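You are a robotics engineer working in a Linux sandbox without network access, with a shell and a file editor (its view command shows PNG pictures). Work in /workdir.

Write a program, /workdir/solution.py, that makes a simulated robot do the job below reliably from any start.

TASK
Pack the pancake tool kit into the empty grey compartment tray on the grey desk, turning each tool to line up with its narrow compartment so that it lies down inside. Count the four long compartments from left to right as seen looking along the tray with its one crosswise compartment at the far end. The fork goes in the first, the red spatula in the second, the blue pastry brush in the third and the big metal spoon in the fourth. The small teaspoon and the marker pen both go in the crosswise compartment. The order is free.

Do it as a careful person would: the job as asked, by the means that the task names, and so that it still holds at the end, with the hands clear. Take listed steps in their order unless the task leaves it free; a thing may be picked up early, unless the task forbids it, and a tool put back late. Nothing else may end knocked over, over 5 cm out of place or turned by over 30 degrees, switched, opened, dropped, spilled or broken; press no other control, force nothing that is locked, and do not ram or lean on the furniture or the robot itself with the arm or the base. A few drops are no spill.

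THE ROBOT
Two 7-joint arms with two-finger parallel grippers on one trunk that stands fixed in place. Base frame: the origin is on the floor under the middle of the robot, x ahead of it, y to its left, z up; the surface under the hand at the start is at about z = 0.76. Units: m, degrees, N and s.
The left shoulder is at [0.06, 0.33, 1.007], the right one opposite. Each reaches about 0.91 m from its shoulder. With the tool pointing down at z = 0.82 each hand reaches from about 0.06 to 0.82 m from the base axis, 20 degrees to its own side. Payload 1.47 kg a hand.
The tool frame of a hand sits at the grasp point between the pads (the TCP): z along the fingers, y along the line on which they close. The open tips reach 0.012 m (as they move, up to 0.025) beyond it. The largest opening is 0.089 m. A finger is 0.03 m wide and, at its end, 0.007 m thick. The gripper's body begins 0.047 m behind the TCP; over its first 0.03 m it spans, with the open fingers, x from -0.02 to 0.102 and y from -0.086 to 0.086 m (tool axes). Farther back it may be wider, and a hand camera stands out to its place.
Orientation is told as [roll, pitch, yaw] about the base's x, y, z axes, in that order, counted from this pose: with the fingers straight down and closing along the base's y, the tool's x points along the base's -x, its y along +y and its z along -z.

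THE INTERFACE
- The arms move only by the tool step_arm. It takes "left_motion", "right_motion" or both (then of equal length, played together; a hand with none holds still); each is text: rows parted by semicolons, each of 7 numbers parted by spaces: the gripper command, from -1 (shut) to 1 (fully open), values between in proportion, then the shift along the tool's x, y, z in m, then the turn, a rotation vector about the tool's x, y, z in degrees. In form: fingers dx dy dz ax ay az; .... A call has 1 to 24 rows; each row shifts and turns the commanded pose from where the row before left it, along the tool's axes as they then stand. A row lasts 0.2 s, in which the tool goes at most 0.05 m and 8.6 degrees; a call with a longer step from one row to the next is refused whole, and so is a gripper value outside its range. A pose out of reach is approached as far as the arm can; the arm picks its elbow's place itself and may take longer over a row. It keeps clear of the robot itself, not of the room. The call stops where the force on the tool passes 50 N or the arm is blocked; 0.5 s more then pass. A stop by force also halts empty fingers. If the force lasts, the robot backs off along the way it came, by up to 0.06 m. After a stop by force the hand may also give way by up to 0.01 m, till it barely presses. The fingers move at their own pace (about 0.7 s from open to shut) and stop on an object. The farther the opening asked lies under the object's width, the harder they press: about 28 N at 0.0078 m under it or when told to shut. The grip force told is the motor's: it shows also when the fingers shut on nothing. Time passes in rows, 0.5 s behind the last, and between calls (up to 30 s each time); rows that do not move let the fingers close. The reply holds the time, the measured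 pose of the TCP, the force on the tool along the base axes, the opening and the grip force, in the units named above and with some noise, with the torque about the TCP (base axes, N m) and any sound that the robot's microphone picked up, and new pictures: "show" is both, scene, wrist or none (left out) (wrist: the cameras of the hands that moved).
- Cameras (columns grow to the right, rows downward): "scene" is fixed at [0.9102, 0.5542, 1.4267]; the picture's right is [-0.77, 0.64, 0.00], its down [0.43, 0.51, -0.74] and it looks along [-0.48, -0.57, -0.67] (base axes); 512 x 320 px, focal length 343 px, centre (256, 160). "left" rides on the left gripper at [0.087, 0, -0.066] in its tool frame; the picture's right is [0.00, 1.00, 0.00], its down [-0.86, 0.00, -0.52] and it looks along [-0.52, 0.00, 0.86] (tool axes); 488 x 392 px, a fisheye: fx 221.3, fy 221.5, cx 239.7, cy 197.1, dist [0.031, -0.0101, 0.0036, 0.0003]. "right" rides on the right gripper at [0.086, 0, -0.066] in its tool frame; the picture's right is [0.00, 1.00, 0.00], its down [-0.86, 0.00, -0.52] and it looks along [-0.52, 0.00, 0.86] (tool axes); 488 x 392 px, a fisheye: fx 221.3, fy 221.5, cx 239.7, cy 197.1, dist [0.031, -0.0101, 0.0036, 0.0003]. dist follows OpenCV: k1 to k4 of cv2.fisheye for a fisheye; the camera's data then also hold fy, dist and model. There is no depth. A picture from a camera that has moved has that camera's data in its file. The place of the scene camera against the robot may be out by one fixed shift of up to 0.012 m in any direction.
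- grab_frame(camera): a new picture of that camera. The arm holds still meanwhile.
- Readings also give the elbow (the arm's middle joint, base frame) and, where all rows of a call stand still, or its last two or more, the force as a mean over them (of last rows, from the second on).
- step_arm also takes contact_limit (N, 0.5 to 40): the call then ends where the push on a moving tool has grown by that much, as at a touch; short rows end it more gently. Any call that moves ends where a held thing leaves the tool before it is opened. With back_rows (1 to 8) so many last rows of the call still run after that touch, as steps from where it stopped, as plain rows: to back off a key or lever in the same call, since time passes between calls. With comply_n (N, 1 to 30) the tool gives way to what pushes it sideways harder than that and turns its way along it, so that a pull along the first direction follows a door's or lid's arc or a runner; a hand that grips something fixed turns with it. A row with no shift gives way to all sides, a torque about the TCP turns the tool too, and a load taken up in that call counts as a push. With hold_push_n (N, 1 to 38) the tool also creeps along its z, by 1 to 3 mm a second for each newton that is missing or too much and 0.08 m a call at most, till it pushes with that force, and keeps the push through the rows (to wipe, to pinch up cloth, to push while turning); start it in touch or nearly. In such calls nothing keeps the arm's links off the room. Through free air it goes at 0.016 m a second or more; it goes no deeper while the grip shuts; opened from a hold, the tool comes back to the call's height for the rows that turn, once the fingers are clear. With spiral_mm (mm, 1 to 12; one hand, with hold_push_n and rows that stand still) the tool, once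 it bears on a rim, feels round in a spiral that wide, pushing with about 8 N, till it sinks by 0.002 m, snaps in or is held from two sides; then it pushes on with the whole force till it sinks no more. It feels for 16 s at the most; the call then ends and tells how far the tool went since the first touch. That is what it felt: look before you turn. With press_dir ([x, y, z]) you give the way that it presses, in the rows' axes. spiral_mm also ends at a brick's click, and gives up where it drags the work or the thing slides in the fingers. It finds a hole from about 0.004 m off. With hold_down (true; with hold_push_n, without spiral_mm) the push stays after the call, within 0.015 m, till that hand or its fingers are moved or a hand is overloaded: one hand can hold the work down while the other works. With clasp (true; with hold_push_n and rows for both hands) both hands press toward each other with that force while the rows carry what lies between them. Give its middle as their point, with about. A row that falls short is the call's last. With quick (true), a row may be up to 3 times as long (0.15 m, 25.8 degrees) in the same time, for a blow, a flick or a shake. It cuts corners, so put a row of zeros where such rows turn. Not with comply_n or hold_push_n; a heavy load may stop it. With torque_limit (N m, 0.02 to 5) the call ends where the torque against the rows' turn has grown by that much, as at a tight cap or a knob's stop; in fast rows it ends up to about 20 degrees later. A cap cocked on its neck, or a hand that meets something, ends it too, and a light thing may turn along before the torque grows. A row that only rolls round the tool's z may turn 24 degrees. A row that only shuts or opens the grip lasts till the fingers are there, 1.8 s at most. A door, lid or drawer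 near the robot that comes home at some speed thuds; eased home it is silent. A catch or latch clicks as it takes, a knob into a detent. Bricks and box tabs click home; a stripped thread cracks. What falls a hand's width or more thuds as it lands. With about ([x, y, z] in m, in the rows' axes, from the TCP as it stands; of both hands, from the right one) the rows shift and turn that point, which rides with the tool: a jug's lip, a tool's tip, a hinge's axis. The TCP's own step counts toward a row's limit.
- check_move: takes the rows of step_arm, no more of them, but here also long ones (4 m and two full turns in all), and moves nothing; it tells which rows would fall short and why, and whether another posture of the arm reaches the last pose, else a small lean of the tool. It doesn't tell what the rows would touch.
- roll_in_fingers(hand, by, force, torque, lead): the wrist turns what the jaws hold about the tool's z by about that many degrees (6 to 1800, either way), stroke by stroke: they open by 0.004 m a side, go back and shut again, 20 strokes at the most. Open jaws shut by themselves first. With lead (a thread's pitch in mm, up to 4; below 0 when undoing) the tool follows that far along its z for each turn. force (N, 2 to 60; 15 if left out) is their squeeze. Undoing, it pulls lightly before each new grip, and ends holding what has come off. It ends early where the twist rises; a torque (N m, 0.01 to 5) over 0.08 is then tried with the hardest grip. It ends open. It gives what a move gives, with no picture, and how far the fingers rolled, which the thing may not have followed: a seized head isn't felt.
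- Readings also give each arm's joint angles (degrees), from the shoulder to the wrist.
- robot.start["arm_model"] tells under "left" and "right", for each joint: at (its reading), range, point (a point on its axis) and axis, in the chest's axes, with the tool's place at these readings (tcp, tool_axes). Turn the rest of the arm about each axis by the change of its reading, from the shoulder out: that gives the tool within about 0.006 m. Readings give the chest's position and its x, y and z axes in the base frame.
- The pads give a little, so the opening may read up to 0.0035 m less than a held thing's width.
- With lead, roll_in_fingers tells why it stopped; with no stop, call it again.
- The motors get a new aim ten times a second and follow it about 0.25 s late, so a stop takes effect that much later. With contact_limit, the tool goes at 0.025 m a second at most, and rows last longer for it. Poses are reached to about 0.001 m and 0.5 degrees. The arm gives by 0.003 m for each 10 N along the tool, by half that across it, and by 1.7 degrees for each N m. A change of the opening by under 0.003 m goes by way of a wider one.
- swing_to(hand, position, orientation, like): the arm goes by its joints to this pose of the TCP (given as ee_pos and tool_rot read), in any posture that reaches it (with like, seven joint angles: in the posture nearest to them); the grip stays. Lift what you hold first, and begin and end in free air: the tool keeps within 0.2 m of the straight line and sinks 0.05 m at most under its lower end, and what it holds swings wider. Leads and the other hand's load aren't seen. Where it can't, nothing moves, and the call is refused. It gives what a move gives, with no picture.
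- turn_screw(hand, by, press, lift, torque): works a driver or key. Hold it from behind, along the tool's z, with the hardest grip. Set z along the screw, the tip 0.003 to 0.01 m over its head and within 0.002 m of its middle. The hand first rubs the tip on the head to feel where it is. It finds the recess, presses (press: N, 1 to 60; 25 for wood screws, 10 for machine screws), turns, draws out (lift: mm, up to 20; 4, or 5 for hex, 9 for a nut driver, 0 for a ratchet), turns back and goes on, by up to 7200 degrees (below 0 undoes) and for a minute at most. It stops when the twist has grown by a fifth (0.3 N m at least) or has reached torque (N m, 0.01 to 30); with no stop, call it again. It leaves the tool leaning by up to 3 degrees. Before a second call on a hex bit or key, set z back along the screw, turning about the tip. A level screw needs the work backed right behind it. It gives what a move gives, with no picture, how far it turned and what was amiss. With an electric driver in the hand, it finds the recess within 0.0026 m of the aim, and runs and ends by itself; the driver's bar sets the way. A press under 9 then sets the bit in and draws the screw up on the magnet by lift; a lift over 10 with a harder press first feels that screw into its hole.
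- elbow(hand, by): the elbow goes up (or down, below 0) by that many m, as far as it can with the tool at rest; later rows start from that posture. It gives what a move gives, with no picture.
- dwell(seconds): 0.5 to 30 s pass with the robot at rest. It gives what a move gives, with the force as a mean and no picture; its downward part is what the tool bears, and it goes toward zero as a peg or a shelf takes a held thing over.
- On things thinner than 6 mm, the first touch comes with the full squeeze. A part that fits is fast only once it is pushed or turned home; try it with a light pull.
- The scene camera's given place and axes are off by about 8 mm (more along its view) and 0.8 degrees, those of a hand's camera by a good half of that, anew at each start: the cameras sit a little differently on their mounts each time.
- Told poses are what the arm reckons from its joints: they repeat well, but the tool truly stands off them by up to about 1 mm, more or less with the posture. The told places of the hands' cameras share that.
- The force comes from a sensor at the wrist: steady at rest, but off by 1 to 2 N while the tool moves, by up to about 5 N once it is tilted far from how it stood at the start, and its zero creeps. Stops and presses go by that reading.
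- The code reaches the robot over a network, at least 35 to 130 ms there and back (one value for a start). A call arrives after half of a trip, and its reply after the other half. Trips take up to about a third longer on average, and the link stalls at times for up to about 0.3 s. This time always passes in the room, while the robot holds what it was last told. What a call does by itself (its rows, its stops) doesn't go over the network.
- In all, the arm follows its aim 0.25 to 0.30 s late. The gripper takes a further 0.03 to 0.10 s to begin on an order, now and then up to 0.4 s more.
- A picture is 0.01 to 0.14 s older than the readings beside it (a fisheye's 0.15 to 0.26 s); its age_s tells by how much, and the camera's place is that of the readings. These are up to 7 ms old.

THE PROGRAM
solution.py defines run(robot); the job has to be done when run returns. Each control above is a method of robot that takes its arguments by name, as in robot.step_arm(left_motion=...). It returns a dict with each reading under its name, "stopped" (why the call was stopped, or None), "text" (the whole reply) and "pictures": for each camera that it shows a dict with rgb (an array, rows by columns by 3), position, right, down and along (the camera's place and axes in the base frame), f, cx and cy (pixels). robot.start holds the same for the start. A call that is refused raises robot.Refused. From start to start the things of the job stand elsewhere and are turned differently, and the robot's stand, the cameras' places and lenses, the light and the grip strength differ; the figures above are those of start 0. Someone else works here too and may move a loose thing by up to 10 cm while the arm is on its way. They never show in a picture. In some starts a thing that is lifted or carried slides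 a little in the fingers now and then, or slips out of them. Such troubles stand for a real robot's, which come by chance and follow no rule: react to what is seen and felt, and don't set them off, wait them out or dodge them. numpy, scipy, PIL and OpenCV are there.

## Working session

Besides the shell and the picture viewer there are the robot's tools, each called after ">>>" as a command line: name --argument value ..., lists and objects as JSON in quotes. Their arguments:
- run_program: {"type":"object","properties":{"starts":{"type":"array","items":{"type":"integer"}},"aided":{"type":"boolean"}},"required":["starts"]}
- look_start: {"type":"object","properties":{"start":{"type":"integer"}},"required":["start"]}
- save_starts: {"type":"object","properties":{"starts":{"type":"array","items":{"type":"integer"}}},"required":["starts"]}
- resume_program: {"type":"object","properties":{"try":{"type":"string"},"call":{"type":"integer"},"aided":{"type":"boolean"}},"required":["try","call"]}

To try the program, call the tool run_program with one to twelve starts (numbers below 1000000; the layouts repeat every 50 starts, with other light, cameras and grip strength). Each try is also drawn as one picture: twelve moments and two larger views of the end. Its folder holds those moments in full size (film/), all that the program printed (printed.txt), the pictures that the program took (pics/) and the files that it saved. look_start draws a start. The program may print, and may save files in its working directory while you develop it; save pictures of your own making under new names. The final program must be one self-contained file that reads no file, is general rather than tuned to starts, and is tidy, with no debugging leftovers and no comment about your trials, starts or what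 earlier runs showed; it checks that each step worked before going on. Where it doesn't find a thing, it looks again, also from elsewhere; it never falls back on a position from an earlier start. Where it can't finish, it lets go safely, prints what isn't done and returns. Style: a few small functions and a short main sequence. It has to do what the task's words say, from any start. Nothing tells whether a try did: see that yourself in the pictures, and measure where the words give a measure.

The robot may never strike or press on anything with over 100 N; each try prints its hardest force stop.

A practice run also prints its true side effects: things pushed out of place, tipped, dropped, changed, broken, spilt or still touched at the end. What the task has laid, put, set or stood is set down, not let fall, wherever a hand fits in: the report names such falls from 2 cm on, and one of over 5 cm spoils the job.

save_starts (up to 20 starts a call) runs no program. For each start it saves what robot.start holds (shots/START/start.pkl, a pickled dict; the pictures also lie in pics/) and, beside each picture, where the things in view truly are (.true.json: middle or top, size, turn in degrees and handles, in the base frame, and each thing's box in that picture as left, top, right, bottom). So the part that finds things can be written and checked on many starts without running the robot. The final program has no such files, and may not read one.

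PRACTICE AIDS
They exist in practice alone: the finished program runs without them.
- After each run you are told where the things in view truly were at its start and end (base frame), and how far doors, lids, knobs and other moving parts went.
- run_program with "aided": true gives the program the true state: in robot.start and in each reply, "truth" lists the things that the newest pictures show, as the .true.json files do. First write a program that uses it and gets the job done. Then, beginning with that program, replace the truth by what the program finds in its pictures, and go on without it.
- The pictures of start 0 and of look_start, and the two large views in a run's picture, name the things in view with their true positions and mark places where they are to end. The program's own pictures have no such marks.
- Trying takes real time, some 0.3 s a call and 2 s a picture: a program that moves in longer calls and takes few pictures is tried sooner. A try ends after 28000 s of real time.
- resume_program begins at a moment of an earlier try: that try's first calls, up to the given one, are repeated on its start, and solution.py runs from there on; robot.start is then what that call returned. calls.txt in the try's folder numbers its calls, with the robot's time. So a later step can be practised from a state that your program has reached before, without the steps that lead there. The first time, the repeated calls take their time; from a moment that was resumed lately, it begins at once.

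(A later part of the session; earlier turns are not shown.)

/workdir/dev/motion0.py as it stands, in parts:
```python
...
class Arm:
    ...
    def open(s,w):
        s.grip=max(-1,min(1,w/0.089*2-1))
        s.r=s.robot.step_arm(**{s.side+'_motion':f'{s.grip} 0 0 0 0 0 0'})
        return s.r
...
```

>>> run_program --starts '[0,3,7,25]' --aided true

```text
start 0: the program ran to its end; ended at 223 s after 136 calls; force stops 0; side effects: none; picture: runs/006_start0/film.png
truly, at the start (base frame, m): fork middle [0.45, -0.21, 0.771], turned 0.0 degrees; cutlery top [0.478, -0.033, 0.764], turned 0.0 degrees; silicone spatula middle [0.5, 0.3, 0.766], turned 0.0 degrees; cutlery top [0.546, -0.033, 0.764], turned 0.0 degrees; pastry brush middle [0.45, 0.21, 0.766], turned 0.0 degrees; cutlery top [0.614, -0.033, 0.764], turned 0.0 degrees; spoon middle [0.793, -0.208, 0.769], turned 85.0 degrees; cutlery top [0.682, -0.033, 0.764], turned 0.0 degrees; teaspoon middle [0.497, -0.296, 0.767], turned 30.0 degrees; cutlery top [0.58, 0.138, 0.764], turned 0.0 degrees; marker pen middle [0.788, 0.145, 0.769], turned 96.0 degrees; cutlery tray middle [0.58, 0.0, 0.785], turned 0.0 degrees
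truly, at the end (base frame, m): fork middle [0.478, -0.032, 0.775], turned 90.0 degrees; cutlery top [0.478, -0.033, 0.764], turned 0.0 degrees; silicone spatula middle [0.545, -0.033, 0.77], turned -90.0 degrees; cutlery top [0.546, -0.033, 0.764], turned 0.0 degrees; pastry brush middle [0.613, -0.033, 0.77], turned -90.0 degrees; cutlery top [0.614, -0.033, 0.764], turned 0.0 degrees; spoon middle [0.681, -0.033, 0.773], turned 91.0 degrees; cutlery top [0.682, -0.033, 0.764], turned 0.0 degrees; teaspoon middle [0.528, 0.132, 0.771], turned 176.0 degrees; cutlery top [0.58, 0.138, 0.764], turned 0.0 degrees; marker pen middle [0.632, 0.142, 0.773], turned -5.0 degrees; cutlery tray middle [0.58, 0.0, 0.785], turned 0.0 degrees
, 0.02, 0.018] w 0.0169 28.1 F [ 0.4 -0.2  0.1] [ 0.05  0.01 -0.01]
  END [-0.2  2.   9. ] -5.0 0 [0.764, 0.782] 135.4 138
fork right cost 9.6 pick [ -0.  -6. 180.] place [  6.  -0. -90.] open 0.024 x [-0.025  0.     0.008]
  down False [ 0.5 -0.   0.4] [-74.5 -20.4  99.6 149.6  40.9  26.9 -10.2]
  grip t=149.5 in hand [24.6  0.  18.9] tilt 0 z [0.76, 0.782] size [0.195, 0.025, 0.022] w 0.0091 28.0 F [ 0.1  0.  -0.2] [0. 0. 0.]
  hover t=155.4 in hand [23.8  0.3 19. ] tilt 0 z [0.828, 0.851] size [0.195, 0.025, 0.022] w 0.0091 28.5 F [-0.3  0.2 -0.5] [-0.04 -0.04 -0.01]
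  tray None (array([100.,   0.]), array([100.,   0.]))
  down True [-0.   0.1  0.1] [-101.8  -28.7  132.   122.6   41.6   41.6  -88.1]
  low t=160.7 in hand [24.2  0.9 19. ] tilt 0 z [0.764, 0.786] size [0.195, 0.025, 0.022] w 0.0091 27.5 F [-0.2 -0.3  0. ] [0.07 0.02 0.01]
  END [ 1.  0. 11.] 90.0 0 [0.764, 0.786] 165.6 173
teaspoon right cost 13.8 pick [   0.    0. -150.] place [ 0.  0. -5.] open 0.0229 x [0.    0.    0.006]
  down False [-0.3  0.5  0.2] [-54.7  24.4  58.1 133.6 -35.   38.3  -0.3]
  grip t=176.8 in hand [ 0.7  0.7 18.8] tilt 2 z [0.759, 0.775] size [0.14, 0.029, 0.014] w 0.0068 27.6 F [-0.2  0.1 -0.4] [-0.02 -0.03 -0.01]
  hover t=184.8 in hand [-0.8 -0.6 19. ] tilt 3 z [0.829, 0.845] size [0.14, 0.029, 0.014] w 0.0068 27.6 F [-0.6  0.  -0.1] [ 0.   -0.09  0.  ]
  tray [-0.2  0.6  0. ] (array([58., 28.]), array([59., 29.]))
  down True [ 0.2 -0.3  0.1] [   9.8   66.9   61.3   71.6  -57.4   72.7 -104.9]
  low t=189.9 in hand [-0.3 -0.7 18.9] tilt 3 z [0.763, 0.779] size [0.14, 0.029, 0.014] w 0.0068 27.2 F [-0.2  0.1  0.3] [ 0.01 -0.06  0.01]
  END [-0. -0.  7.] 176.0 0 [0.764, 0.778] 195.2 211
big spoon right cost 21.4 pick [ -1. -10. -95.] place [  0.   0. -90.] open 0.0238 x [ 0.005 -0.001  0.009]
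  down False [ 1.2 -0.2 -0.4] [ -8.9  70.   44.8  51.  -49.5  63.8 -56.7]
  grip t=207.8 in hand [-6.3 -0.6 20.7] tilt 2 z [0.759, 0.778] size [0.189, 0.039, 0.018] w 0.0075 27.9 F [-0.1  0.1  0.3] [ 0.01 -0.05 -0.02]
  hover t=212.3 in hand [-6.6  0.2 20.8] tilt 12 z [0.825, 0.851] size [0.189, 0.039, 0.018] w 0.0075 27.6 F [-0.1  0.1 -0.3] [-0.02 -0.02 -0.01]
  tray None (array([90., 13.]), array([90., 27.]))
  down False [-0.2 -0.3 -0.6] [  2.7  67.1  49.2  56.8 -46.7  73.5 -45.9]
  low t=217.4 in hand [-5.7 -0.6 20.8] tilt 12 z [0.76, 0.786] size [0.189, 0.039, 0.018] w 0.0075 28.0 F [-0.1  0.2 -0.2] [-0.03 -0.01  0.  ]
  END [-0.  1.  9.] 91.0 17 [0.758, 0.788] 222.6 246

start 3: the program ran to its end; ended at 269 s after 171 calls; force stops 0; side effects: none; picture: runs/006_start3/film.png
truly, at the start (base frame, m): fork middle [0.341, 0.004, 0.771], turned 99.0 degrees; cutlery top [0.428, 0.017, 0.764], turned 0.0 degrees; silicone spatula middle [0.45, 0.35, 0.766], turned 0.0 degrees; cutlery top [0.496, 0.017, 0.764], turned 0.0 degrees; pastry brush middle [0.479, 0.29, 0.766], turned 179.0 degrees; cutlery top [0.564, 0.017, 0.764], turned 0.0 degrees; spoon middle [0.831, -0.06, 0.769], turned 164.0 degrees; cutlery top [0.632, 0.017, 0.764], turned 0.0 degrees; teaspoon middle [0.545, -0.253, 0.767], turned -179.0 degrees; cutlery top [0.53, 0.188, 0.764], turned 0.0 degrees; marker pen middle [0.82, 0.181, 0.769], turned -28.0 degrees; cutlery tray middle [0.53, 0.05, 0.785], turned 0.0 degrees
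truly, at the end (base frame, m): fork middle [0.427, 0.018, 0.775], turned 90.0 degrees; cutlery top [0.428, 0.018, 0.764], turned 0.0 degrees; silicone spatula middle [0.495, 0.018, 0.77], turned -90.0 degrees; cutlery top [0.496, 0.018, 0.764], turned 0.0 degrees; pastry brush middle [0.565, 0.018, 0.77], turned 89.0 degrees; cutlery top [0.564, 0.018, 0.764], turned 0.0 degrees; spoon middle [0.719, 0.022, 0.769], turned -105.0 degrees; cutlery top [0.632, 0.018, 0.764], turned 0.0 degrees; teaspoon middle [0.582, 0.195, 0.771], turned -7.0 degrees; cutlery top [0.53, 0.189, 0.764], turned 0.0 degrees; marker pen middle [0.476, 0.187, 0.773], turned -5.0 degrees; cutlery tray middle [0.53, 0.051, 0.785], turned 0.0 degrees
62.2   47.4]
  low t=201.1 in hand [12.   0.7 16.9] tilt 12 z [0.762, 0.783] size [0.14, 0.029, 0.014] w 0.0076 27.9 F [ 0.  -0.1 -0.1] [0.01 0.01 0.  ]
  END [-0.1  1.   7. ] -7.0 13 [0.761, 0.782] 206.4 231
big spoon right cost 30.2 pick [-10. -35. 164.] place [ 36.  -0. -90.] open 0.0238 x [0.006 0.    0.014]
  down False [-0.   0.1 -0.2] [ 39.5  70.4 -30.7  54.6   3.3  33.4  48.3]
  grip t=222.7 in hand [ 2.3 -0.1 27.7] tilt 3 z [0.759, 0.779] size [0.189, 0.039, 0.018] w 0.0069 27.5 F [ 0.2 -0.2 -0.2] [0.01 0.01 0.03]
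   STOP 228.6 grip spoon stopped in row 18 (right hand): the held thing left the tool; the commanded pose is now the measured one
SETBACK stopped in row 18 (right hand): the held thing left the tool; the commanded pose is now the measured one [ 0.6591 -0.0252  0.8693] 0.0
{'name': 'spoon', 'centre': [0.73, -0.022, 0.769], 'size': [0.189, 0.039, 0.018], 'yaw': -116.0, 'tilt': 0, 'foot_top_z': [0.76, 0.778], 'handles': [[0.742, 0.001, 0.768]]}
big spoon right cost 16.4 pick [  11.   -5. -116.] place [ 12.  -0. -90.] open 0.0238 x [0.004 0.    0.009]
  down False [-0.3  0.   1.1] [ 16.6  59.8  10.2  58.7  -0.6  53.2 -42.6]
  grip t=240.5 in hand [ 4.4  0.1 19.9] tilt 2 z [0.759, 0.778] size [0.189, 0.039, 0.018] w 0.008 27.7 F [ 0.2 -0.2 -0.3] [0.04 0.   0.03]
   STOP 244.6 grip spoon stopped in row 9 (right hand): the held thing left the tool; the commanded pose is now the measured one
SETBACK stopped in row 9 (right hand): the held thing left the tool; the commanded pose is now the measured one [0.6314 0.0101 0.8562] 0.0
{'name': 'spoon', 'centre': [0.713, -0.01, 0.769], 'size': [0.189, 0.039, 0.018], 'yaw': -108.0, 'tilt': 0, 'foot_top_z': [0.76, 0.778], 'handles': [[0.72, 0.015, 0.768]]}
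big spoon left cost 23.0 pick [-13.  -1.  71.] place [-12.   0.  90.] open 0.0245 x [-0.01  -0.     0.011]
  down False [ 0.2  0.3 -0. ] [ 25.5  63.3  -4.7  50.5  17.8  61.1 -92.6]
  grip t=264.0 in hand [ 9.5 -0.3 23.8] tilt 0 z [0.76, 0.778] size [0.189, 0.039, 0.018] w 0.0092 28.0 F [-0.6 -0.1  0.4] [ 0.01 -0.09  0.02]
   STOP 267.8 grip spoon stopped in row 8 (left hand): the held thing left the tool; the commanded pose is now the measured one
SETBACK stopped in row 8 (left hand): the held thing left the tool; the commanded pose is now the measured one [0.631  0.0328 0.8603] 0.0
{'name': 'spoon', 'centre': [0.719, 0.022, 0.769], 'size': [0.189, 0.039, 0.018], 'yaw': -105.0, 'tilt': 0, 'foot_top_z': [0.76, 0.778], 'handles': [[0.726, 0.048, 0.768]]}

start 7: the program ran to its end; ended at 240 s after 149 calls; force stops 0; side effects: none; picture: runs/006_start7/film.png
truly, at the start (base frame, m): fork middle [0.35, -0.26, 0.771], turned 0.0 degrees; cutlery top [0.33, 0.068, 0.764], turned -96.0 degrees; silicone spatula middle [0.4, 0.25, 0.766], turned 0.0 degrees; cutlery top [0.323, 0.0, 0.764], turned -96.0 degrees; pastry brush middle [0.35, 0.16, 0.766], turned 0.0 degrees; cutlery top [0.315, -0.067, 0.764], turned -96.0 degrees; spoon middle [0.771, -0.263, 0.769], turned 173.0 degrees; cutlery top [0.308, -0.135, 0.764], turned -96.0 degrees; teaspoon middle [0.391, -0.324, 0.767], turned 174.0 degrees; cutlery top [0.489, -0.052, 0.764], turned -96.0 degrees; marker pen middle [0.655, 0.064, 0.769], turned -138.0 degrees; cutlery tray middle [0.352, -0.037, 0.785], turned -96.0 degrees
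truly, at the end (base frame, m): fork middle [0.33, 0.068, 0.775], turned -6.0 degrees; cutlery top [0.332, 0.068, 0.764], turned -96.0 degrees; silicone spatula middle [0.324, 0.0, 0.77], turned -6.0 degrees; cutlery top [0.324, 0.0, 0.764], turned -96.0 degrees; pastry brush middle [0.317, -0.068, 0.77], turned -5.0 degrees; cutlery top [0.317, -0.068, 0.764], turned -96.0 degrees; spoon middle [0.31, -0.135, 0.773], turned 174.0 degrees; cutlery top [0.31, -0.135, 0.764], turned -96.0 degrees; teaspoon middle [0.491, 0.0, 0.771], turned 78.0 degrees; cutlery top [0.491, -0.053, 0.764], turned -96.0 degrees; marker pen middle [0.488, -0.103, 0.773], turned -101.0 degrees; cutlery tray middle [0.353, -0.037, 0.785], turned -96.0 degrees; water bottle middle [0.648, 0.565, 0.92], turned 20.0 degrees
771], 'size': [0.195, 0.025, 0.022], 'yaw': 0.0, 'tilt': 0, 'foot_top_z': [0.76, 0.782], 'handles': [[0.318, -0.259, 0.767]]}
fork right cost 2.6 pick [  0.   0. 180.] place [  0.   0. 174.] open 0.0233 x [-0.01   0.     0.006]
  down False [-0.3 -0.6 -0.4] [ 127.6   39.4 -102.3  161.5   59.3   46.4  -27.4]
  grip t=159.2 in hand [10.3 -0.3 15.4] tilt 0 z [0.76, 0.782] size [0.195, 0.025, 0.022] w 0.0085 27.9 F [ 0.1 -0.2  0.1] [0.04 0.   0.01]
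  hover t=164.4 in hand [ 9.9  0.1 17.3] tilt 7 z [0.814, 0.861] size [0.195, 0.025, 0.022] w 0.0085 27.6 F [-0.1 -0.2 -0.2] [0.02 0.   0.  ]
  tray None (array([85.,  3.]), array([85., 22.]))
  down False [-0.2 -0.6  0.5] [126.7  59.5 -79.1 121.1  67.5  66.6  19.2]
  low t=169.6 in hand [ 9.6  0.4 14.5] tilt 0 z [0.764, 0.786] size [0.195, 0.025, 0.022] w 0.0085 27.7 F [-0.3 -0.2  0.8] [ 0.01 -0.04 -0.01]
  END [-0.8  0.  11. ] -6.0 0 [0.764, 0.786] 174.3 186
teaspoon left cost 17.5 pick [ -1. -12. 174.] place [-12.   2.  79.] open 0.0229 x [-0.    -0.     0.009]
  down False [-0.3  0.3 -0.3] [70.8 63.2 -9.4 51.5 -2.2 59.7 62. ]
  grip t=191.4 in hand [-0.   0.5 22.5] tilt 1 z [0.76, 0.775] size [0.14, 0.029, 0.014] w 0.0065 27.0 F [-0.1 -0.6  0.3] [ 0.09 -0.03  0.02]
  hover t=197.4 in hand [ 0.7 -0.5 22.4] tilt 1 z [0.829, 0.844] size [0.14, 0.029, 0.014] w 0.0065 27.0 F [ 0.  -0.4  0.1] [ 0.07 -0.01 -0.01]
  tray [-1.2 -0.   0. ] (array([84., 47.]), array([84., 48.]))
  down True [ 0.3 -0.9 -0.6] [ 26.7  24.8   7.7 117.   14.3  34.1 -79.3]
  low t=202.6 in hand [ 0.6 -0.9 22.8] tilt 1 z [0.764, 0.778] size [0.14, 0.029, 0.014] w 0.0065 27.4 F [ 0.  -0.1  0.5] [ 0.01 -0.01  0.  ]
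  END [-0.7 -1.4  7. ] 78.0 0 [0.764, 0.778] 208.1 231
big spoon right cost 12.9 pick [  0.   0. 173.] place [  0.   0. 174.] open 0.0238 x [0.005 0.    0.006]
  down False [ 0.6 -0.2 -0.1] [ 169.4  -70.4 -138.7   45.4  -40.3   74.4   25.7]
  grip t=224.3 in hand [ 4.4  0.1 17.4] tilt 0 z [0.76, 0.778] size [0.189, 0.039, 0.018] w 0.0075 28.1 F [-0.3 -0.6 -0.2] [ 0.09 -0.04  0.01]
  hover t=230.2 in hand [ 4.5  0.1 17.9] tilt 5 z [0.821, 0.855] size [0.189, 0.039, 0.018] w 0.0075 28.6 F [ 0.  -0.3 -0.6] [ 0.03 -0.01  0.  ]
  tray None (array([85.,  7.]), array([86., 23.]))
  down True [ 0.3 -0.1  0.2] [ 92.9 -14.2 -59.1 159.6 -24.7  30.2  62.4]
  low t=235.4 in hand [ 4.7  0.1 17.2] tilt 2 z [0.763, 0.782] size [0.189, 0.039, 0.018] w 0.0075 28.0 F [ 0.  -0.3  0.2] [0.02 0.   0.01]
  END [-0.5 -0.   9. ] 174.0 0 [0.764, 0.782] 240.1 270

start 25: the program ran to its end; ended at 227 s after 151 calls; force stops 0; side effects: none; picture: runs/006_start25/film.png
truly, at the start (base frame, m): fork middle [0.355, -0.304, 0.771], turned -23.0 degrees; cutlery top [0.428, -0.083, 0.764], turned 0.0 degrees; silicone spatula middle [0.472, 0.233, 0.766], turned 10.0 degrees; cutlery top [0.496, -0.083, 0.764], turned 0.0 degrees; pastry brush middle [0.275, 0.227, 0.766], turned -88.0 degrees; cutlery top [0.564, -0.083, 0.764], turned 0.0 degrees; spoon middle [0.764, -0.315, 0.769], turned -18.0 degrees; cutlery top [0.632, -0.083, 0.764], turned 0.0 degrees; teaspoon middle [0.307, -0.148, 0.767], turned 67.0 degrees; cutlery top [0.53, 0.088, 0.764], turned 0.0 degrees; marker pen middle [0.62, 0.16, 0.769], turned 0.0 degrees; cutlery tray middle [0.53, -0.05, 0.785], turned 0.0 degrees
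truly, at the end (base frame, m): fork middle [0.393, -0.35, 0.771], turned -24.0 degrees; cutlery top [0.428, -0.083, 0.764], turned 0.0 degrees; silicone spatula middle [0.497, -0.083, 0.77], turned -90.0 degrees; cutlery top [0.496, -0.083, 0.764], turned 0.0 degrees; pastry brush middle [0.564, -0.083, 0.77], turned -90.0 degrees; cutlery top [0.564, -0.083, 0.764], turned 0.0 degrees; spoon middle [0.633, -0.084, 0.773], turned 92.0 degrees; cutlery top [0.632, -0.083, 0.764], turned 0.0 degrees; teaspoon middle [0.307, -0.148, 0.767], turned 67.0 degrees; cutlery top [0.53, 0.088, 0.764], turned 0.0 degrees; marker pen middle [0.581, 0.089, 0.773], turned -5.0 degrees; cutlery tray middle [0.53, -0.05, 0.785], turned 0.0 degrees; bottle cap middle [0.698, 0.565, 1.075], turned 20.0 degrees; water bottle middle [0.698, 0.565, 0.92], turned 20.0 degrees
T 173.0 ['left hand out of reach, approached as far as the arm can: row 3 (row 3: joint 1 at its end (1 is at the shoulder); short by 0.023 m and 0.0 degrees)']
SETBACK the left hand fell short of its goal [ 0.3054 -0.1265  0.8833] 0.0226
{'name': 'teaspoon', 'centre': [0.307, -0.148, 0.767], 'size': [0.14, 0.029, 0.014], 'yaw': 67.0, 'tilt': 0, 'foot_top_z': [0.76, 0.774], 'handles': [[0.299, -0.166, 0.767]]}
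teaspoon left cost 9.4 pick [ 0.  0. 67.] place [  0.   0. 175.] open 0.0229 x [0.    0.    0.006]
   TEXT 179.3 ['left hand out of reach, approached as far as the arm can: row 3 (row 3: joint 1 at its end (1 is at the shoulder); short by 0.022 m and 0.0 degrees)']
SETBACK the left hand fell short of its goal [ 0.3053 -0.1269  0.8826] 0.0222
{'name': 'teaspoon', 'centre': [0.307, -0.148, 0.767], 'size': [0.14, 0.029, 0.014], 'yaw': 67.0, 'tilt': 0, 'foot_top_z': [0.76, 0.774], 'handles': [[0.299, -0.166, 0.767]]}
big spoon right cost 9.2 pick [  0.   0. 162.] place [  0.   0. -90.] open 0.0238 x [0.005 0.    0.006]
  down False [ 1.   0.8 -0.6] [ 158.1  -81.3 -105.8   44.   -72.8   85.4   38.2]
  grip t=196.5 in hand [-5.8  0.2 17.9] tilt 6 z [0.758, 0.78] size [0.189, 0.039, 0.018] w 0.0074 28.0 F [-0.3  0.1  0.1] [-0.01 -0.06  0.01]
   STOP 200.4 grip spoon stopped in row 9 (right hand): the held thing left the tool; the commanded pose is now the measured one
SETBACK stopped in row 9 (right hand): the held thing left the tool; the commanded pose is now the measured one [ 0.7244 -0.2409  0.8757] 0.0
{'name': 'spoon', 'centre': [0.756, -0.302, 0.769], 'size': [0.189, 0.039, 0.018], 'yaw': -4.0, 'tilt': 17, 'foot_top_z': [0.754, 0.784], 'handles': [[0.73, -0.301, 0.769]]}
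big spoon right cost 7.0 pick [  0.   0. 176.] place [  0.   0. -90.] open 0.0238 x [0.005 0.    0.006]
  down True [-0.5  0.8 -5.1] [ 156.1  -80.  -106.6   49.7  -71.7   84.2   27.6]
  grip t=211.3 in hand [-4.4  0.2 16.4] tilt 17 z [0.754, 0.784] size [0.189, 0.039, 0.018] w 0.0074 28.2 F [0.3 0.  0.3] [-0.03  0.03  0.  ]
  hover t=217.2 in hand [-5.8 -0.9 15.9] tilt 18 z [0.823, 0.854] size [0.189, 0.039, 0.018] w 0.0074 27.9 F [ 0.   0.2 -0.3] [-0.04  0.    0.01]
  tray None (array([69., 15.]), array([76., 22.]))
  down False [-1.3  0.8  0.9] [157.7 -77.8 -99.2  82.  -76.8  82.8 -32.2]
  low t=222.3 in hand [-5.7 -0.9 16.5] tilt 18 z [0.758, 0.788] size [0.189, 0.039, 0.018] w 0.0074 27.9 F [ 0.1  0.1 -0.2] [-0.03  0.02  0.01]
  END [-1. -1.  9.] 92.0 17 [0.758, 0.788] 226.9 248
```

```bash
cd /workdir; for n in 0 3 7 25; do echo "== $n"; grep -v -E "^  (tray|down|low)|^\{" runs/006_start$n/printed.txt | sed -E 's/size \[[^]]*\] //; s/ F \[.*//; s/the commanded pose.*measured one//' | cut -c1-210 | awk '/grip t/{g=$0;next} /hover t/{print g" ->"$0;next} {print}' | sed 's/in hand//g' | head -$([ $n = 0 ] && echo 12 || echo 34); done
```

```text
== 0
right [-3.1  5.3 -5.6 -6.1  2.3  5.5] (array([724., 308.]), array([750., 335.])) [0.5792549 0.001256 ] 0.057063246759495846 [0.58, 0.0, 0.785] 0.0 19.5
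left [-0.2  6.3  8.2  0.1 -2.  -1.5] (array([632., 403.]), array([642., 408.])) [0.57931519 0.00085165] 0.043815719416077585 [0.58, 0.0, 0.785] 0.0 43.0
red spatula left cost 4.2 pick [  0.   0. 180.] place [ 0.  0. 90.] open 0.0317 x [0.    0.    0.006]
  grip t=59.7  [ 0.2 -0.2 19.4] tilt 0 z [0.76, 0.773] w 0.0164 28.1 ->  hover t=65.7  [ 0.4  0.1 19.2] tilt 1 z [0.829, 0.843] w 0.0164 27.4
  END [ 0. -1.  6.] -90.0 0 [0.764, 0.777] 76.2 80
pastry brush left cost 9.7 pick [  0.   0. 180.] place [ 0.  0. 90.] open 0.0314 x [-0.042  0.     0.006]
  grip t=88.0  [41.6  0.2 20.1] tilt 1 z [0.76, 0.771] w 0.0172 27.9 ->  hover t=93.8  [40.9 -0.  20.9] tilt 1 z [0.826, 0.84] w 0.0172 27.4
  END [ 0. -1.  6.] -90.0 0 [0.764, 0.775] 103.2 107
marker pen left cost 26.2 pick [-17.  -7. -85.] place [  2.  18. 175.] open 0.033 x [0.001 0.    0.012]
  grip t=118.4  [ 0.8  1.7 24.7] tilt 2 z [0.76, 0.778] w 0.0169 28.0 ->  hover t=124.6  [ 0.8  1.3 24.2] tilt 7 z [0.826, 0.848] w 0.0169 27.9
  END [-0.2  2.   9. ] -5.0 0 [0.764, 0.782] 135.4 138
fork right cost 9.6 pick [ -0.  -6. 180.] place [  6.  -0. -90.] open 0.024 x [-0.025  0.     0.008]
== 3
right [ 0.5  4.2  6.3 -2.8  5.   0.3] (array([626., 240.]), array([637., 262.])) [0.52993332 0.05049233] 0.010475242147256805 [0.53, 0.05, 0.785] 0.0 19.6
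left [  1.   -3.    0.   -0.5 -12.6   3.5] (array([731., 356.]), array([743., 392.])) [0.52963935 0.05008417] 0.034695573225426914 [0.53, 0.05, 0.785] 0.0 44.2
red spatula left cost 3.7 pick [  0.   0. 180.] place [ 0.  0. 90.] open 0.0317 x [0.    0.    0.006]
  grip t=60.3  [-0.3  0.4 20.3] tilt 1 z [0.759, 0.773] w 0.0164 27.7 ->  hover t=66.3  [ 0.4  0.4 20.2] tilt 1 z [0.828, 0.842] w 0.0164 28.4
  END [ 0. -1.  6.] -90.0 0 [0.764, 0.777] 75.7 83
pastry brush left cost 8.2 pick [  0.   0. 179.] place [ 0.  0. 90.] open 0.0332 x [-0.012 -0.     0.006]
  grip t=87.1  [-12.5   0.6  20.4] tilt 0 z [0.76, 0.771] w 0.0192 28.0 ->  hover t=92.8  [-11.7   0.7  20.3] tilt 0 z [0.829, 0.84] w 0.0192 27.7
  END [ 0. -1.  6.] 89.0 0 [0.764, 0.775] 103.1 109
marker pen left cost 16.0 pick [ -8. -16. 152.] place [ -2. -18. 175.] open 0.033 x [-0.   -0.    0.01]
  grip t=114.3  [-0.3  1.5 21.8] tilt 3 z [0.76, 0.779] w 0.0168 27.5 ->  hover t=119.5  [-0.1  1.9 21.9] tilt 2 z [0.828, 0.848] w 0.0168 28.2
   STOP 121.8 hover marker pen stopped in row 2 (left hand): the held thing left the tool; 
  END [-2.  -0.2  9. ] -5.0 18 [0.761, 0.784] 125.9 132
fork right cost 3.6 pick [  0.   0. -81.] place [  0.   0. -90.] open 0.0233 x [-0.01   0.     0.006]
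  grip t=140.9  [ 9.8 -0.7 14.7] tilt 0 z [0.76, 0.782] w 0.0084 28.2 ->  hover t=144.9  [10.2 -0.2 14.9] tilt 0 z [0.83, 0.852] w 0.0084 27.7
  END [-0.  1. 11.] 90.0 0 [0.764, 0.786] 154.7 164
teaspoon right cost 25.7 pick [  -0.   12. -179.] place [ -1. -12.  -5.] open 0.0229 x [0.    0.    0.009]
   TEXT 173.3 ['right hand out of reach, approached as far as the arm can: row 20 (row 20: joint 1 at its end (1 is at the shoulder); short by 0.013 m and 5.0 degrees)']
   TEXT 174.1 ['right hand out of reach, approached as far as the arm can: row 1 (row 1: joint 1 at its end (1 is at the shoulder); short by 0.019 m and 7.0 degrees)']
SETBACK the right hand fell short of its goal [0.5685 0.0697 0.874 ] 0.0069
   TEXT 175.1 ['right hand out of reach, approached as far as the arm can: row 1 (row 1: joint 1 at its end (1 is at the shoulder); short by 0.03 m and 0.0 degrees)']
teaspoon left cost 8.7 pick [  0.   0. 129.] place [  0.   0. 175.] open 0.0236 x [-0.012 -0.     0.006]
  grip t=191.3  [12.7  0.8 16.4] tilt 11 z [0.804, 0.824] w 0.0076 28.2 ->  hover t=195.9  [11.8  0.8 16.7] tilt 11 z [0.828, 0.849] w 0.0076 27.9
  END [-0.1  1.   7. ] -7.0 13 [0.761, 0.782] 206.4 231
big spoon right cost 30.2 pick [-10. -35. 164.] place [ 36.  -0. -90.] open 0.0238 x [0.006 0.    0.014]
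   STOP 228.6 grip spoon stopped in row 18 (right hand): the held thing left the tool; 
SETBACK stopped in row 18 (right hand): the held thing left the tool;  [ 0.6591 -0.0252  0.8693] 0.0
big spoon right cost 16.4 pick [  11.   -5. -116.] place [ 12.  -0. -90.] open 0.0238 x [0.004 0.    0.009]
   STOP 244.6 grip spoon stopped in row 9 (right hand): the held thing left the tool; 
SETBACK stopped in row 9 (right hand): the held thing left the tool;  [0.6314 0.0101 0.8562] 0.0
big spoon left cost 23.0 pick [-13.  -1.  71.] place [-12.   0.  90.] open 0.0245 x [-0.01  -0.     0.011]
   STOP 267.8 grip spoon stopped in row 8 (left hand): the held thing left the tool; 
SETBACK stopped in row 8 (left hand): the held thing left the tool;  [0.631  0.0328 0.8603] 0.0
== 7
right [ 4.3  0.3 -0.4  0.5 -1.3  1. ] (array([471., 352.]), array([485., 359.])) [ 0.35185675 -0.03664654] -96.28667080159406 [0.352, -0.037, 0.785] -96.0 19.9
left [ 1.5  3.9  1.8  0.8 -2.3  6. ] (array([336., 263.]), array([361., 271.])) [ 0.35138189 -0.0356692 ] -96.41683147820025 [0.352, -0.037, 0.785] -96.0 44.1
red spatula left cost 3.1 pick [  0.   0. 180.] place [  0.   0. 174.] open 0.0317 x [0.    0.    0.006]
  grip t=61.0  [-0.1  0.9 20.1] tilt 1 z [0.759, 0.774] w 0.0165 27.7 ->  hover t=65.9  [-0.9  1.  19.6] tilt 0 z [0.83, 0.843] w 0.0165 28.0
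  END [ 0.3 -0.2  6. ] -6.0 0 [0.764, 0.777] 76.3 82
pastry brush left cost 2.7 pick [  0.   0. 180.] place [  0.   0. 174.] open 0.0332 x [-0.012  0.     0.006]
  grip t=86.6  [11.9  0.1 20.4] tilt 0 z [0.76, 0.771] w 0.0192 27.6 ->  hover t=91.2  [11.1  0.7 20.2] tilt 0 z [0.828, 0.839] w 0.0192 28.1
  END [-0.7  0.3  6. ] -5.0 0 [0.764, 0.775] 100.8 106
marker pen left cost 10.5 pick [ 0.  0. 42.] place [ 0.  0. 79.] open 0.033 x [0.    0.    0.006]
  grip t=114.7  [ 0.1  0.1 16.7] tilt 1 z [0.76, 0.778] w 0.0168 27.9 ->  hover t=119.4  [ 0.1  0.9 16.6] tilt 1 z [0.829, 0.849] w 0.0165 27.5
  END [-0.8  2.1  9. ] -101.0 0 [0.764, 0.782] 130.0 135
fork right cost 2.6 pick [  0.   0. 180.] place [  0.   0. 174.] open 0.0233 x [-0.01   0.     0.006]
   STOP 148.0 grip fork stopped in row 2 (right hand): the held thing left the tool; 
SETBACK stopped in row 2 (right hand): the held thing left the tool;  [ 0.3395 -0.2592  0.8089] 0.0
fork right cost 2.6 pick [  0.   0. 180.] place [  0.   0. 174.] open 0.0233 x [-0.01   0.     0.006]
  grip t=159.2  [10.3 -0.3 15.4] tilt 0 z [0.76, 0.782] w 0.0085 27.9 ->  hover t=164.4  [ 9.9  0.1 17.3] tilt 7 z [0.814, 0.861] w 0.0085 27.6
  END [-0.8  0.  11. ] -6.0 0 [0.764, 0.786] 174.3 186
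teaspoon left cost 17.5 pick [ -1. -12. 174.] place [-12.   2.  79.] open 0.0229 x [-0.    -0.     0.009]
  grip t=191.4  [-0.   0.5 22.5] tilt 1 z [0.76, 0.775] w 0.0065 27.0 ->  hover t=197.4  [ 0.7 -0.5 22.4] tilt 1 z [0.829, 0.844] w 0.0065 27.0
  END [-0.7 -1.4  7. ] 78.0 0 [0.764, 0.778] 208.1 231
big spoon right cost 12.9 pick [  0.   0. 173.] place [  0.   0. 174.] open 0.0238 x [0.005 0.    0.006]
  grip t=224.3  [ 4.4  0.1 17.4] tilt 0 z [0.76, 0.778] w 0.0075 28.1 ->  hover t=230.2  [ 4.5  0.1 17.9] tilt 5 z [0.821, 0.855] w 0.0075 28.6
  END [-0.5 -0.   9. ] 174.0 0 [0.764, 0.782] 240.1 270
== 25
right [ 4.6 -0.7  7.1 -1.7  3.6 12.2] (array([731., 335.]), array([746., 360.])) [ 0.52932563 -0.04954608] -0.025405368598084416 [0.53, -0.05, 0.785] 0.0 19.5
left [-0.   3.5  7.3 -8.4 -2.1  4. ] (array([519., 346.]), array([527., 351.])) [ 0.52947    -0.04920342] -0.04859932639724695 [0.53, -0.05, 0.785] 0.0 43.6
red spatula left cost 4.2 pick [   0.    0. -170.] place [ 0.  0. 90.] open 0.0317 x [0.    0.    0.006]
  grip t=59.0  [-0.1  0.6 19.9] tilt 1 z [0.759, 0.774] w 0.0164 28.3 ->  hover t=65.2  [-0.1 -0.2 19.5] tilt 1 z [0.829, 0.843] w 0.0164 28.0
  END [-0.  1.  6.] -90.0 0 [0.764, 0.777] 74.7 78
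pastry brush left cost 1.7 pick [ 0.  0. 92.] place [ 0.  0. 90.] open 0.0332 x [-0.012  0.     0.006]
  grip t=85.7  [11.9 -0.6 20.2] tilt 0 z [0.76, 0.771] w 0.0191 28.0 ->  hover t=91.2  [11.4  0.4 20. ] tilt 0 z [0.829, 0.841] w 0.0191 27.6
  END [ 0. -0.  6.] -90.0 0 [0.764, 0.775] 100.6 104
marker pen left cost 20.0 pick [-10.   0. 180.] place [  0.   0. 175.] open 0.033 x [0.   0.   0.01]
  grip t=112.4  [ 0.4  1.9 21.1] tilt 3 z [0.759, 0.779] w 0.0168 27.9 ->  hover t=116.3  [ 0.8  1.6 21.1] tilt 14 z [0.827, 0.85] w 0.0168 28.0
  END [-0.9 -1.1  9. ] -5.0 18 [0.761, 0.784] 126.7 130
fork right cost 3.0 pick [  0.   0. 157.] place [  0.   0. -90.] open 0.0233 x [-0.01   0.     0.006]
   MOVED 138.8 pre fork fork [0.355, -0.304, 0.771] -23.0 -> [0.393, -0.35, 0.771] -24.0 0 [0.76, 0.782]
  grip t=140.0  [62.8 27.  14.9] tilt 0 z [0.76, 0.782] w 0.0 22.5 ->  hover t=146.5  [-257.2  -34.5   82.8] tilt 0 z [0.76, 0.782] w 0.0 22.6
   TEXT 148.9 ['right hand out of reach, approached as far as the arm can: row 6 (row 6: joint 1 at its end (1 is at the shoulder); short by 0.026 m and 0.0 degrees)']
   TEXT 149.9 ['right hand out of reach, approached as far as the arm can: row 2 (row 2: joint 1 at its end (1 is at the shoulder); short by 0.007 m and 0.0 degrees)']
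  END [-267.   35.    7.] -24.0 0 [0.76, 0.782] 154.8 160
teaspoon left cost 9.4 pick [ 0.  0. 67.] place [  0.   0. 175.] open 0.0229 x [0.    0.    0.006]
   TEXT 166.8 ['left hand out of reach, approached as far as the arm can: row 3 (row 3: joint 1 at its end (1 is at the shoulder); short by 0.023 m and 0.0 degrees)']
SETBACK the left hand fell short of its goal [ 0.3059 -0.1266  0.8823] 0.023
teaspoon left cost 9.4 pick [ 0.  0. 67.] place [  0.   0. 175.] open 0.0229 x [0.    0.    0.006]
   TEXT 173.0 ['left hand out of reach, approached as far as the arm can: row 3 (row 3: joint 1 at its end (1 is at the shoulder); short by 0.023 m and 0.0 degrees)']
SETBACK the left hand fell short of its goal [ 0.3054 -0.1265  0.8833] 0.0226
teaspoon left cost 9.4 pick [ 0.  0. 67.] place [  0.   0. 175.] open 0.0229 x [0.    0.    0.006]
   TEXT 179.3 ['left hand out of reach, approached as far as the arm can: row 3 (row 3: joint 1 at its end (1 is at the shoulder); short by 0.022 m and 0.0 degrees)']
SETBACK the left hand fell short of its goal [ 0.3053 -0.1269  0.8826] 0.0222
big spoon right cost 9.2 pick [  0.   0. 162.] place [  0.   0. -90.] open 0.0238 x [0.005 0.    0.006]
   STOP 200.4 grip spoon stopped in row 9 (right hand): the held thing left the tool; 
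SETBACK stopped in row 9 (right hand): the held thing left the tool;  [ 0.7244 -0.2409  0.8757] 0.0
big spoon right cost 7.0 pick [  0.   0. 176.] place [  0.   0. -90.] open 0.0238 x [0.005 0.    0.006]
  grip t=211.3  [-4.4  0.2 16.4] tilt 17 z [0.754, 0.784] w 0.0074 28.2 ->  hover t=217.2  [-5.8 -0.9 15.9] tilt 18 z [0.823, 0.854] w 0.0074 27.9
  END [-1. -1.  9.] 92.0 17 [0.758, 0.788] 226.9 248
```

View /workdir/runs/006_start3/film.png

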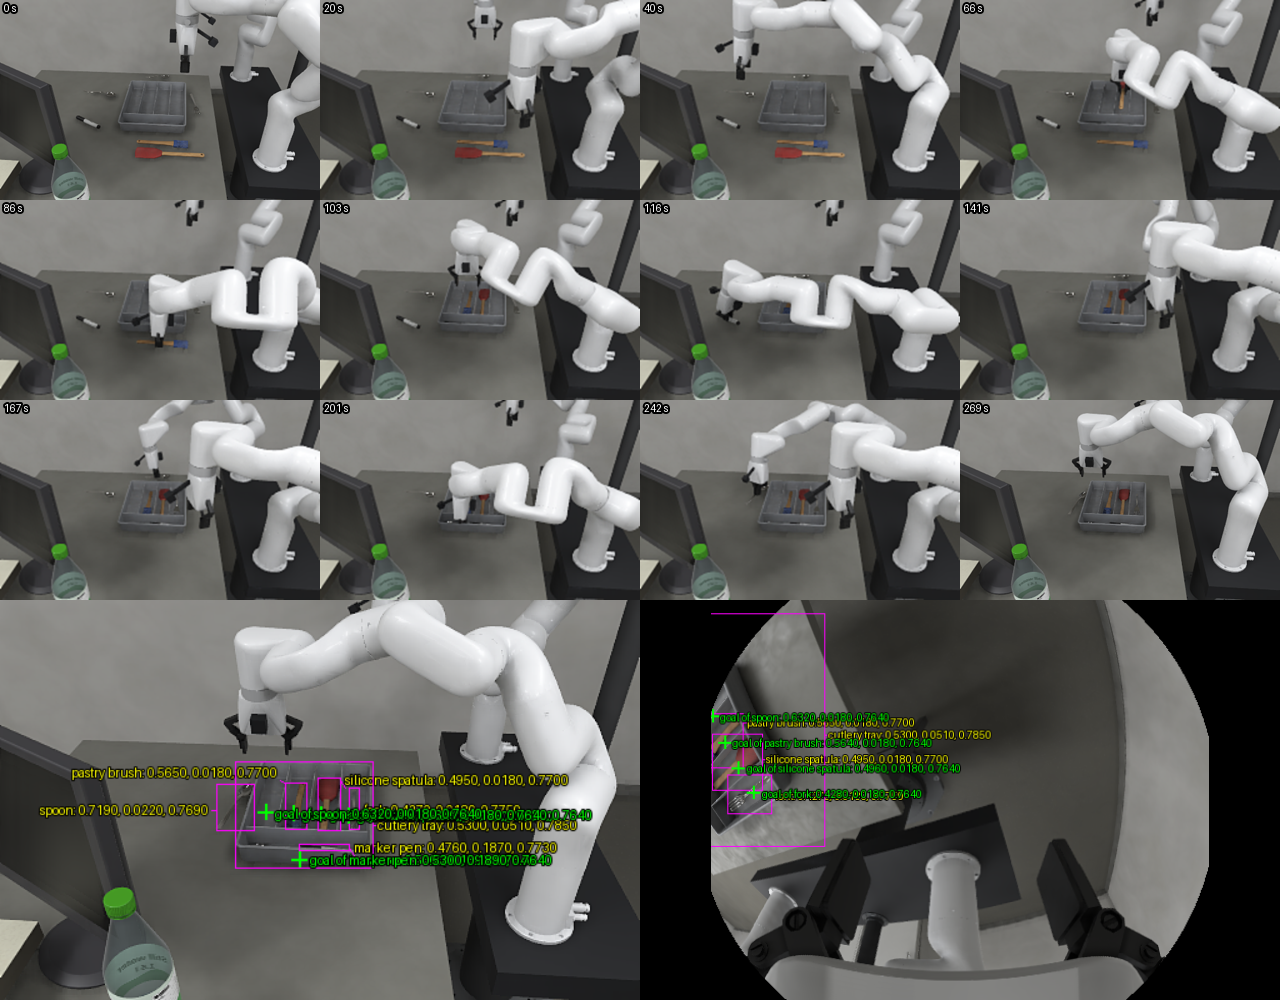

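```bash
cd /workdir; cat > dev/show.py <<'E'
import sys,pickle,cv2,numpy as np,re
ims=[]
for spec in sys.argv[1:]:
    run,pat=spec.split(':')
    D=pickle.load(open(f'/workdir/runs/{run}/log.pkl','rb'))
    for i,d in enumerate(D):
        if re.search(pat,f'#{i} {d[3]}'):
            im=d[2]['rgb'][:300,:,::-1]; im=np.clip(im*(125/np.median(im[20:200,100:390])),0,255).astype(np.uint8).copy(); cv2.putText(im,f'{run[4:]} #{i} {d[3]}',(5,292),0,.5,(0,255,255)); ims.append(im)
n=4 if len(ims)>6 else 3
while len(ims)%n: ims.append(ims[0]*0)
cv2.imwrite('/tmp/m0.png',np.vstack([np.hstack(ims[i:i+n]) for i in range(0,len(ims),n)]))
E
python dev/show.py '006_start3:grip spoon|hover marker' '006_start25:grip spoon|hover sil|hover pas' '006_start7:grip fork|hover fork|hover spoon'
python - <<'E'
import pickle
for n in (3,25):
    D=pickle.load(open(f'/workdir/runs/006_start{n}/log.pkl','rb'))
    for d in D:
        if d[3].split()[0] in('survey','grip','hover') and d[0]=='right': print(n,d[0],d[3],[round(x) for x in d[1][d[0]+'_joint angles']],d[1][d[0]+'_elbow'])
E
```

```text
3 right survey [32, -31, -10, 134, -6, 76, -116] [-0.026, -0.3951, 1.284]
3 right survey [30, 29, -9, 74, 4, 78, -69] [0.226, -0.2449, 1.2391]
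3 right survey [27, 41, -25, 54, 17, 80, 7] [0.2749, -0.2469, 1.1951]
3 right survey [54, -4, -34, 109, -2, 74, 110] [0.0979, -0.328, 1.302]
3 right grip fork [164, -27, -117, 135, -39, 40, -22] [0.219, -0.3261, 1.258]
3 right hover fork [163, -28, -116, 118, -32, 53, -25] [0.2259, -0.3299, 1.254]
3 right grip teaspoon [142, -42, -126, 108, -36, 64, 32] [0.2589, -0.4338, 1.2021]
3 right grip spoon [40, 70, -31, 55, 3, 33, 48] [0.302, -0.165, 1.063]
3 right grip spoon [17, 60, 10, 59, -1, 53, -43] [0.3249, -0.2409, 1.1099]
25 right survey [65, -39, -34, 133, -21, 81, -100] [0.0229, -0.4768, 1.263]
25 right survey [54, 35, -46, 74, 25, 81, -80] [0.206, -0.1921, 1.2269]
25 right survey [38, 49, -54, 51, 39, 86, -1] [0.276, -0.214, 1.1752]
25 right survey [101, 39, -105, 107, 38, 86, 79] [0.076, -0.149, 1.242]
25 right grip fork [126, 26, -111, 163, 45, 36, -3] [0.0331, -0.2089, 1.278]
25 right hover fork [141, -10, -107, 133, -14, 44, -47] [0.1449, -0.3342, 1.292]
25 right grip spoon [158, -81, -106, 44, -73, 85, 38] [0.3501, -0.3919, 1.0367]
25 right grip spoon [156, -80, -107, 50, -72, 84, 28] [0.347, -0.4019, 1.043]
25 right hover spoon [158, -72, -96, 80, -72, 88, -33] [0.3403, -0.3871, 1.091]
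```

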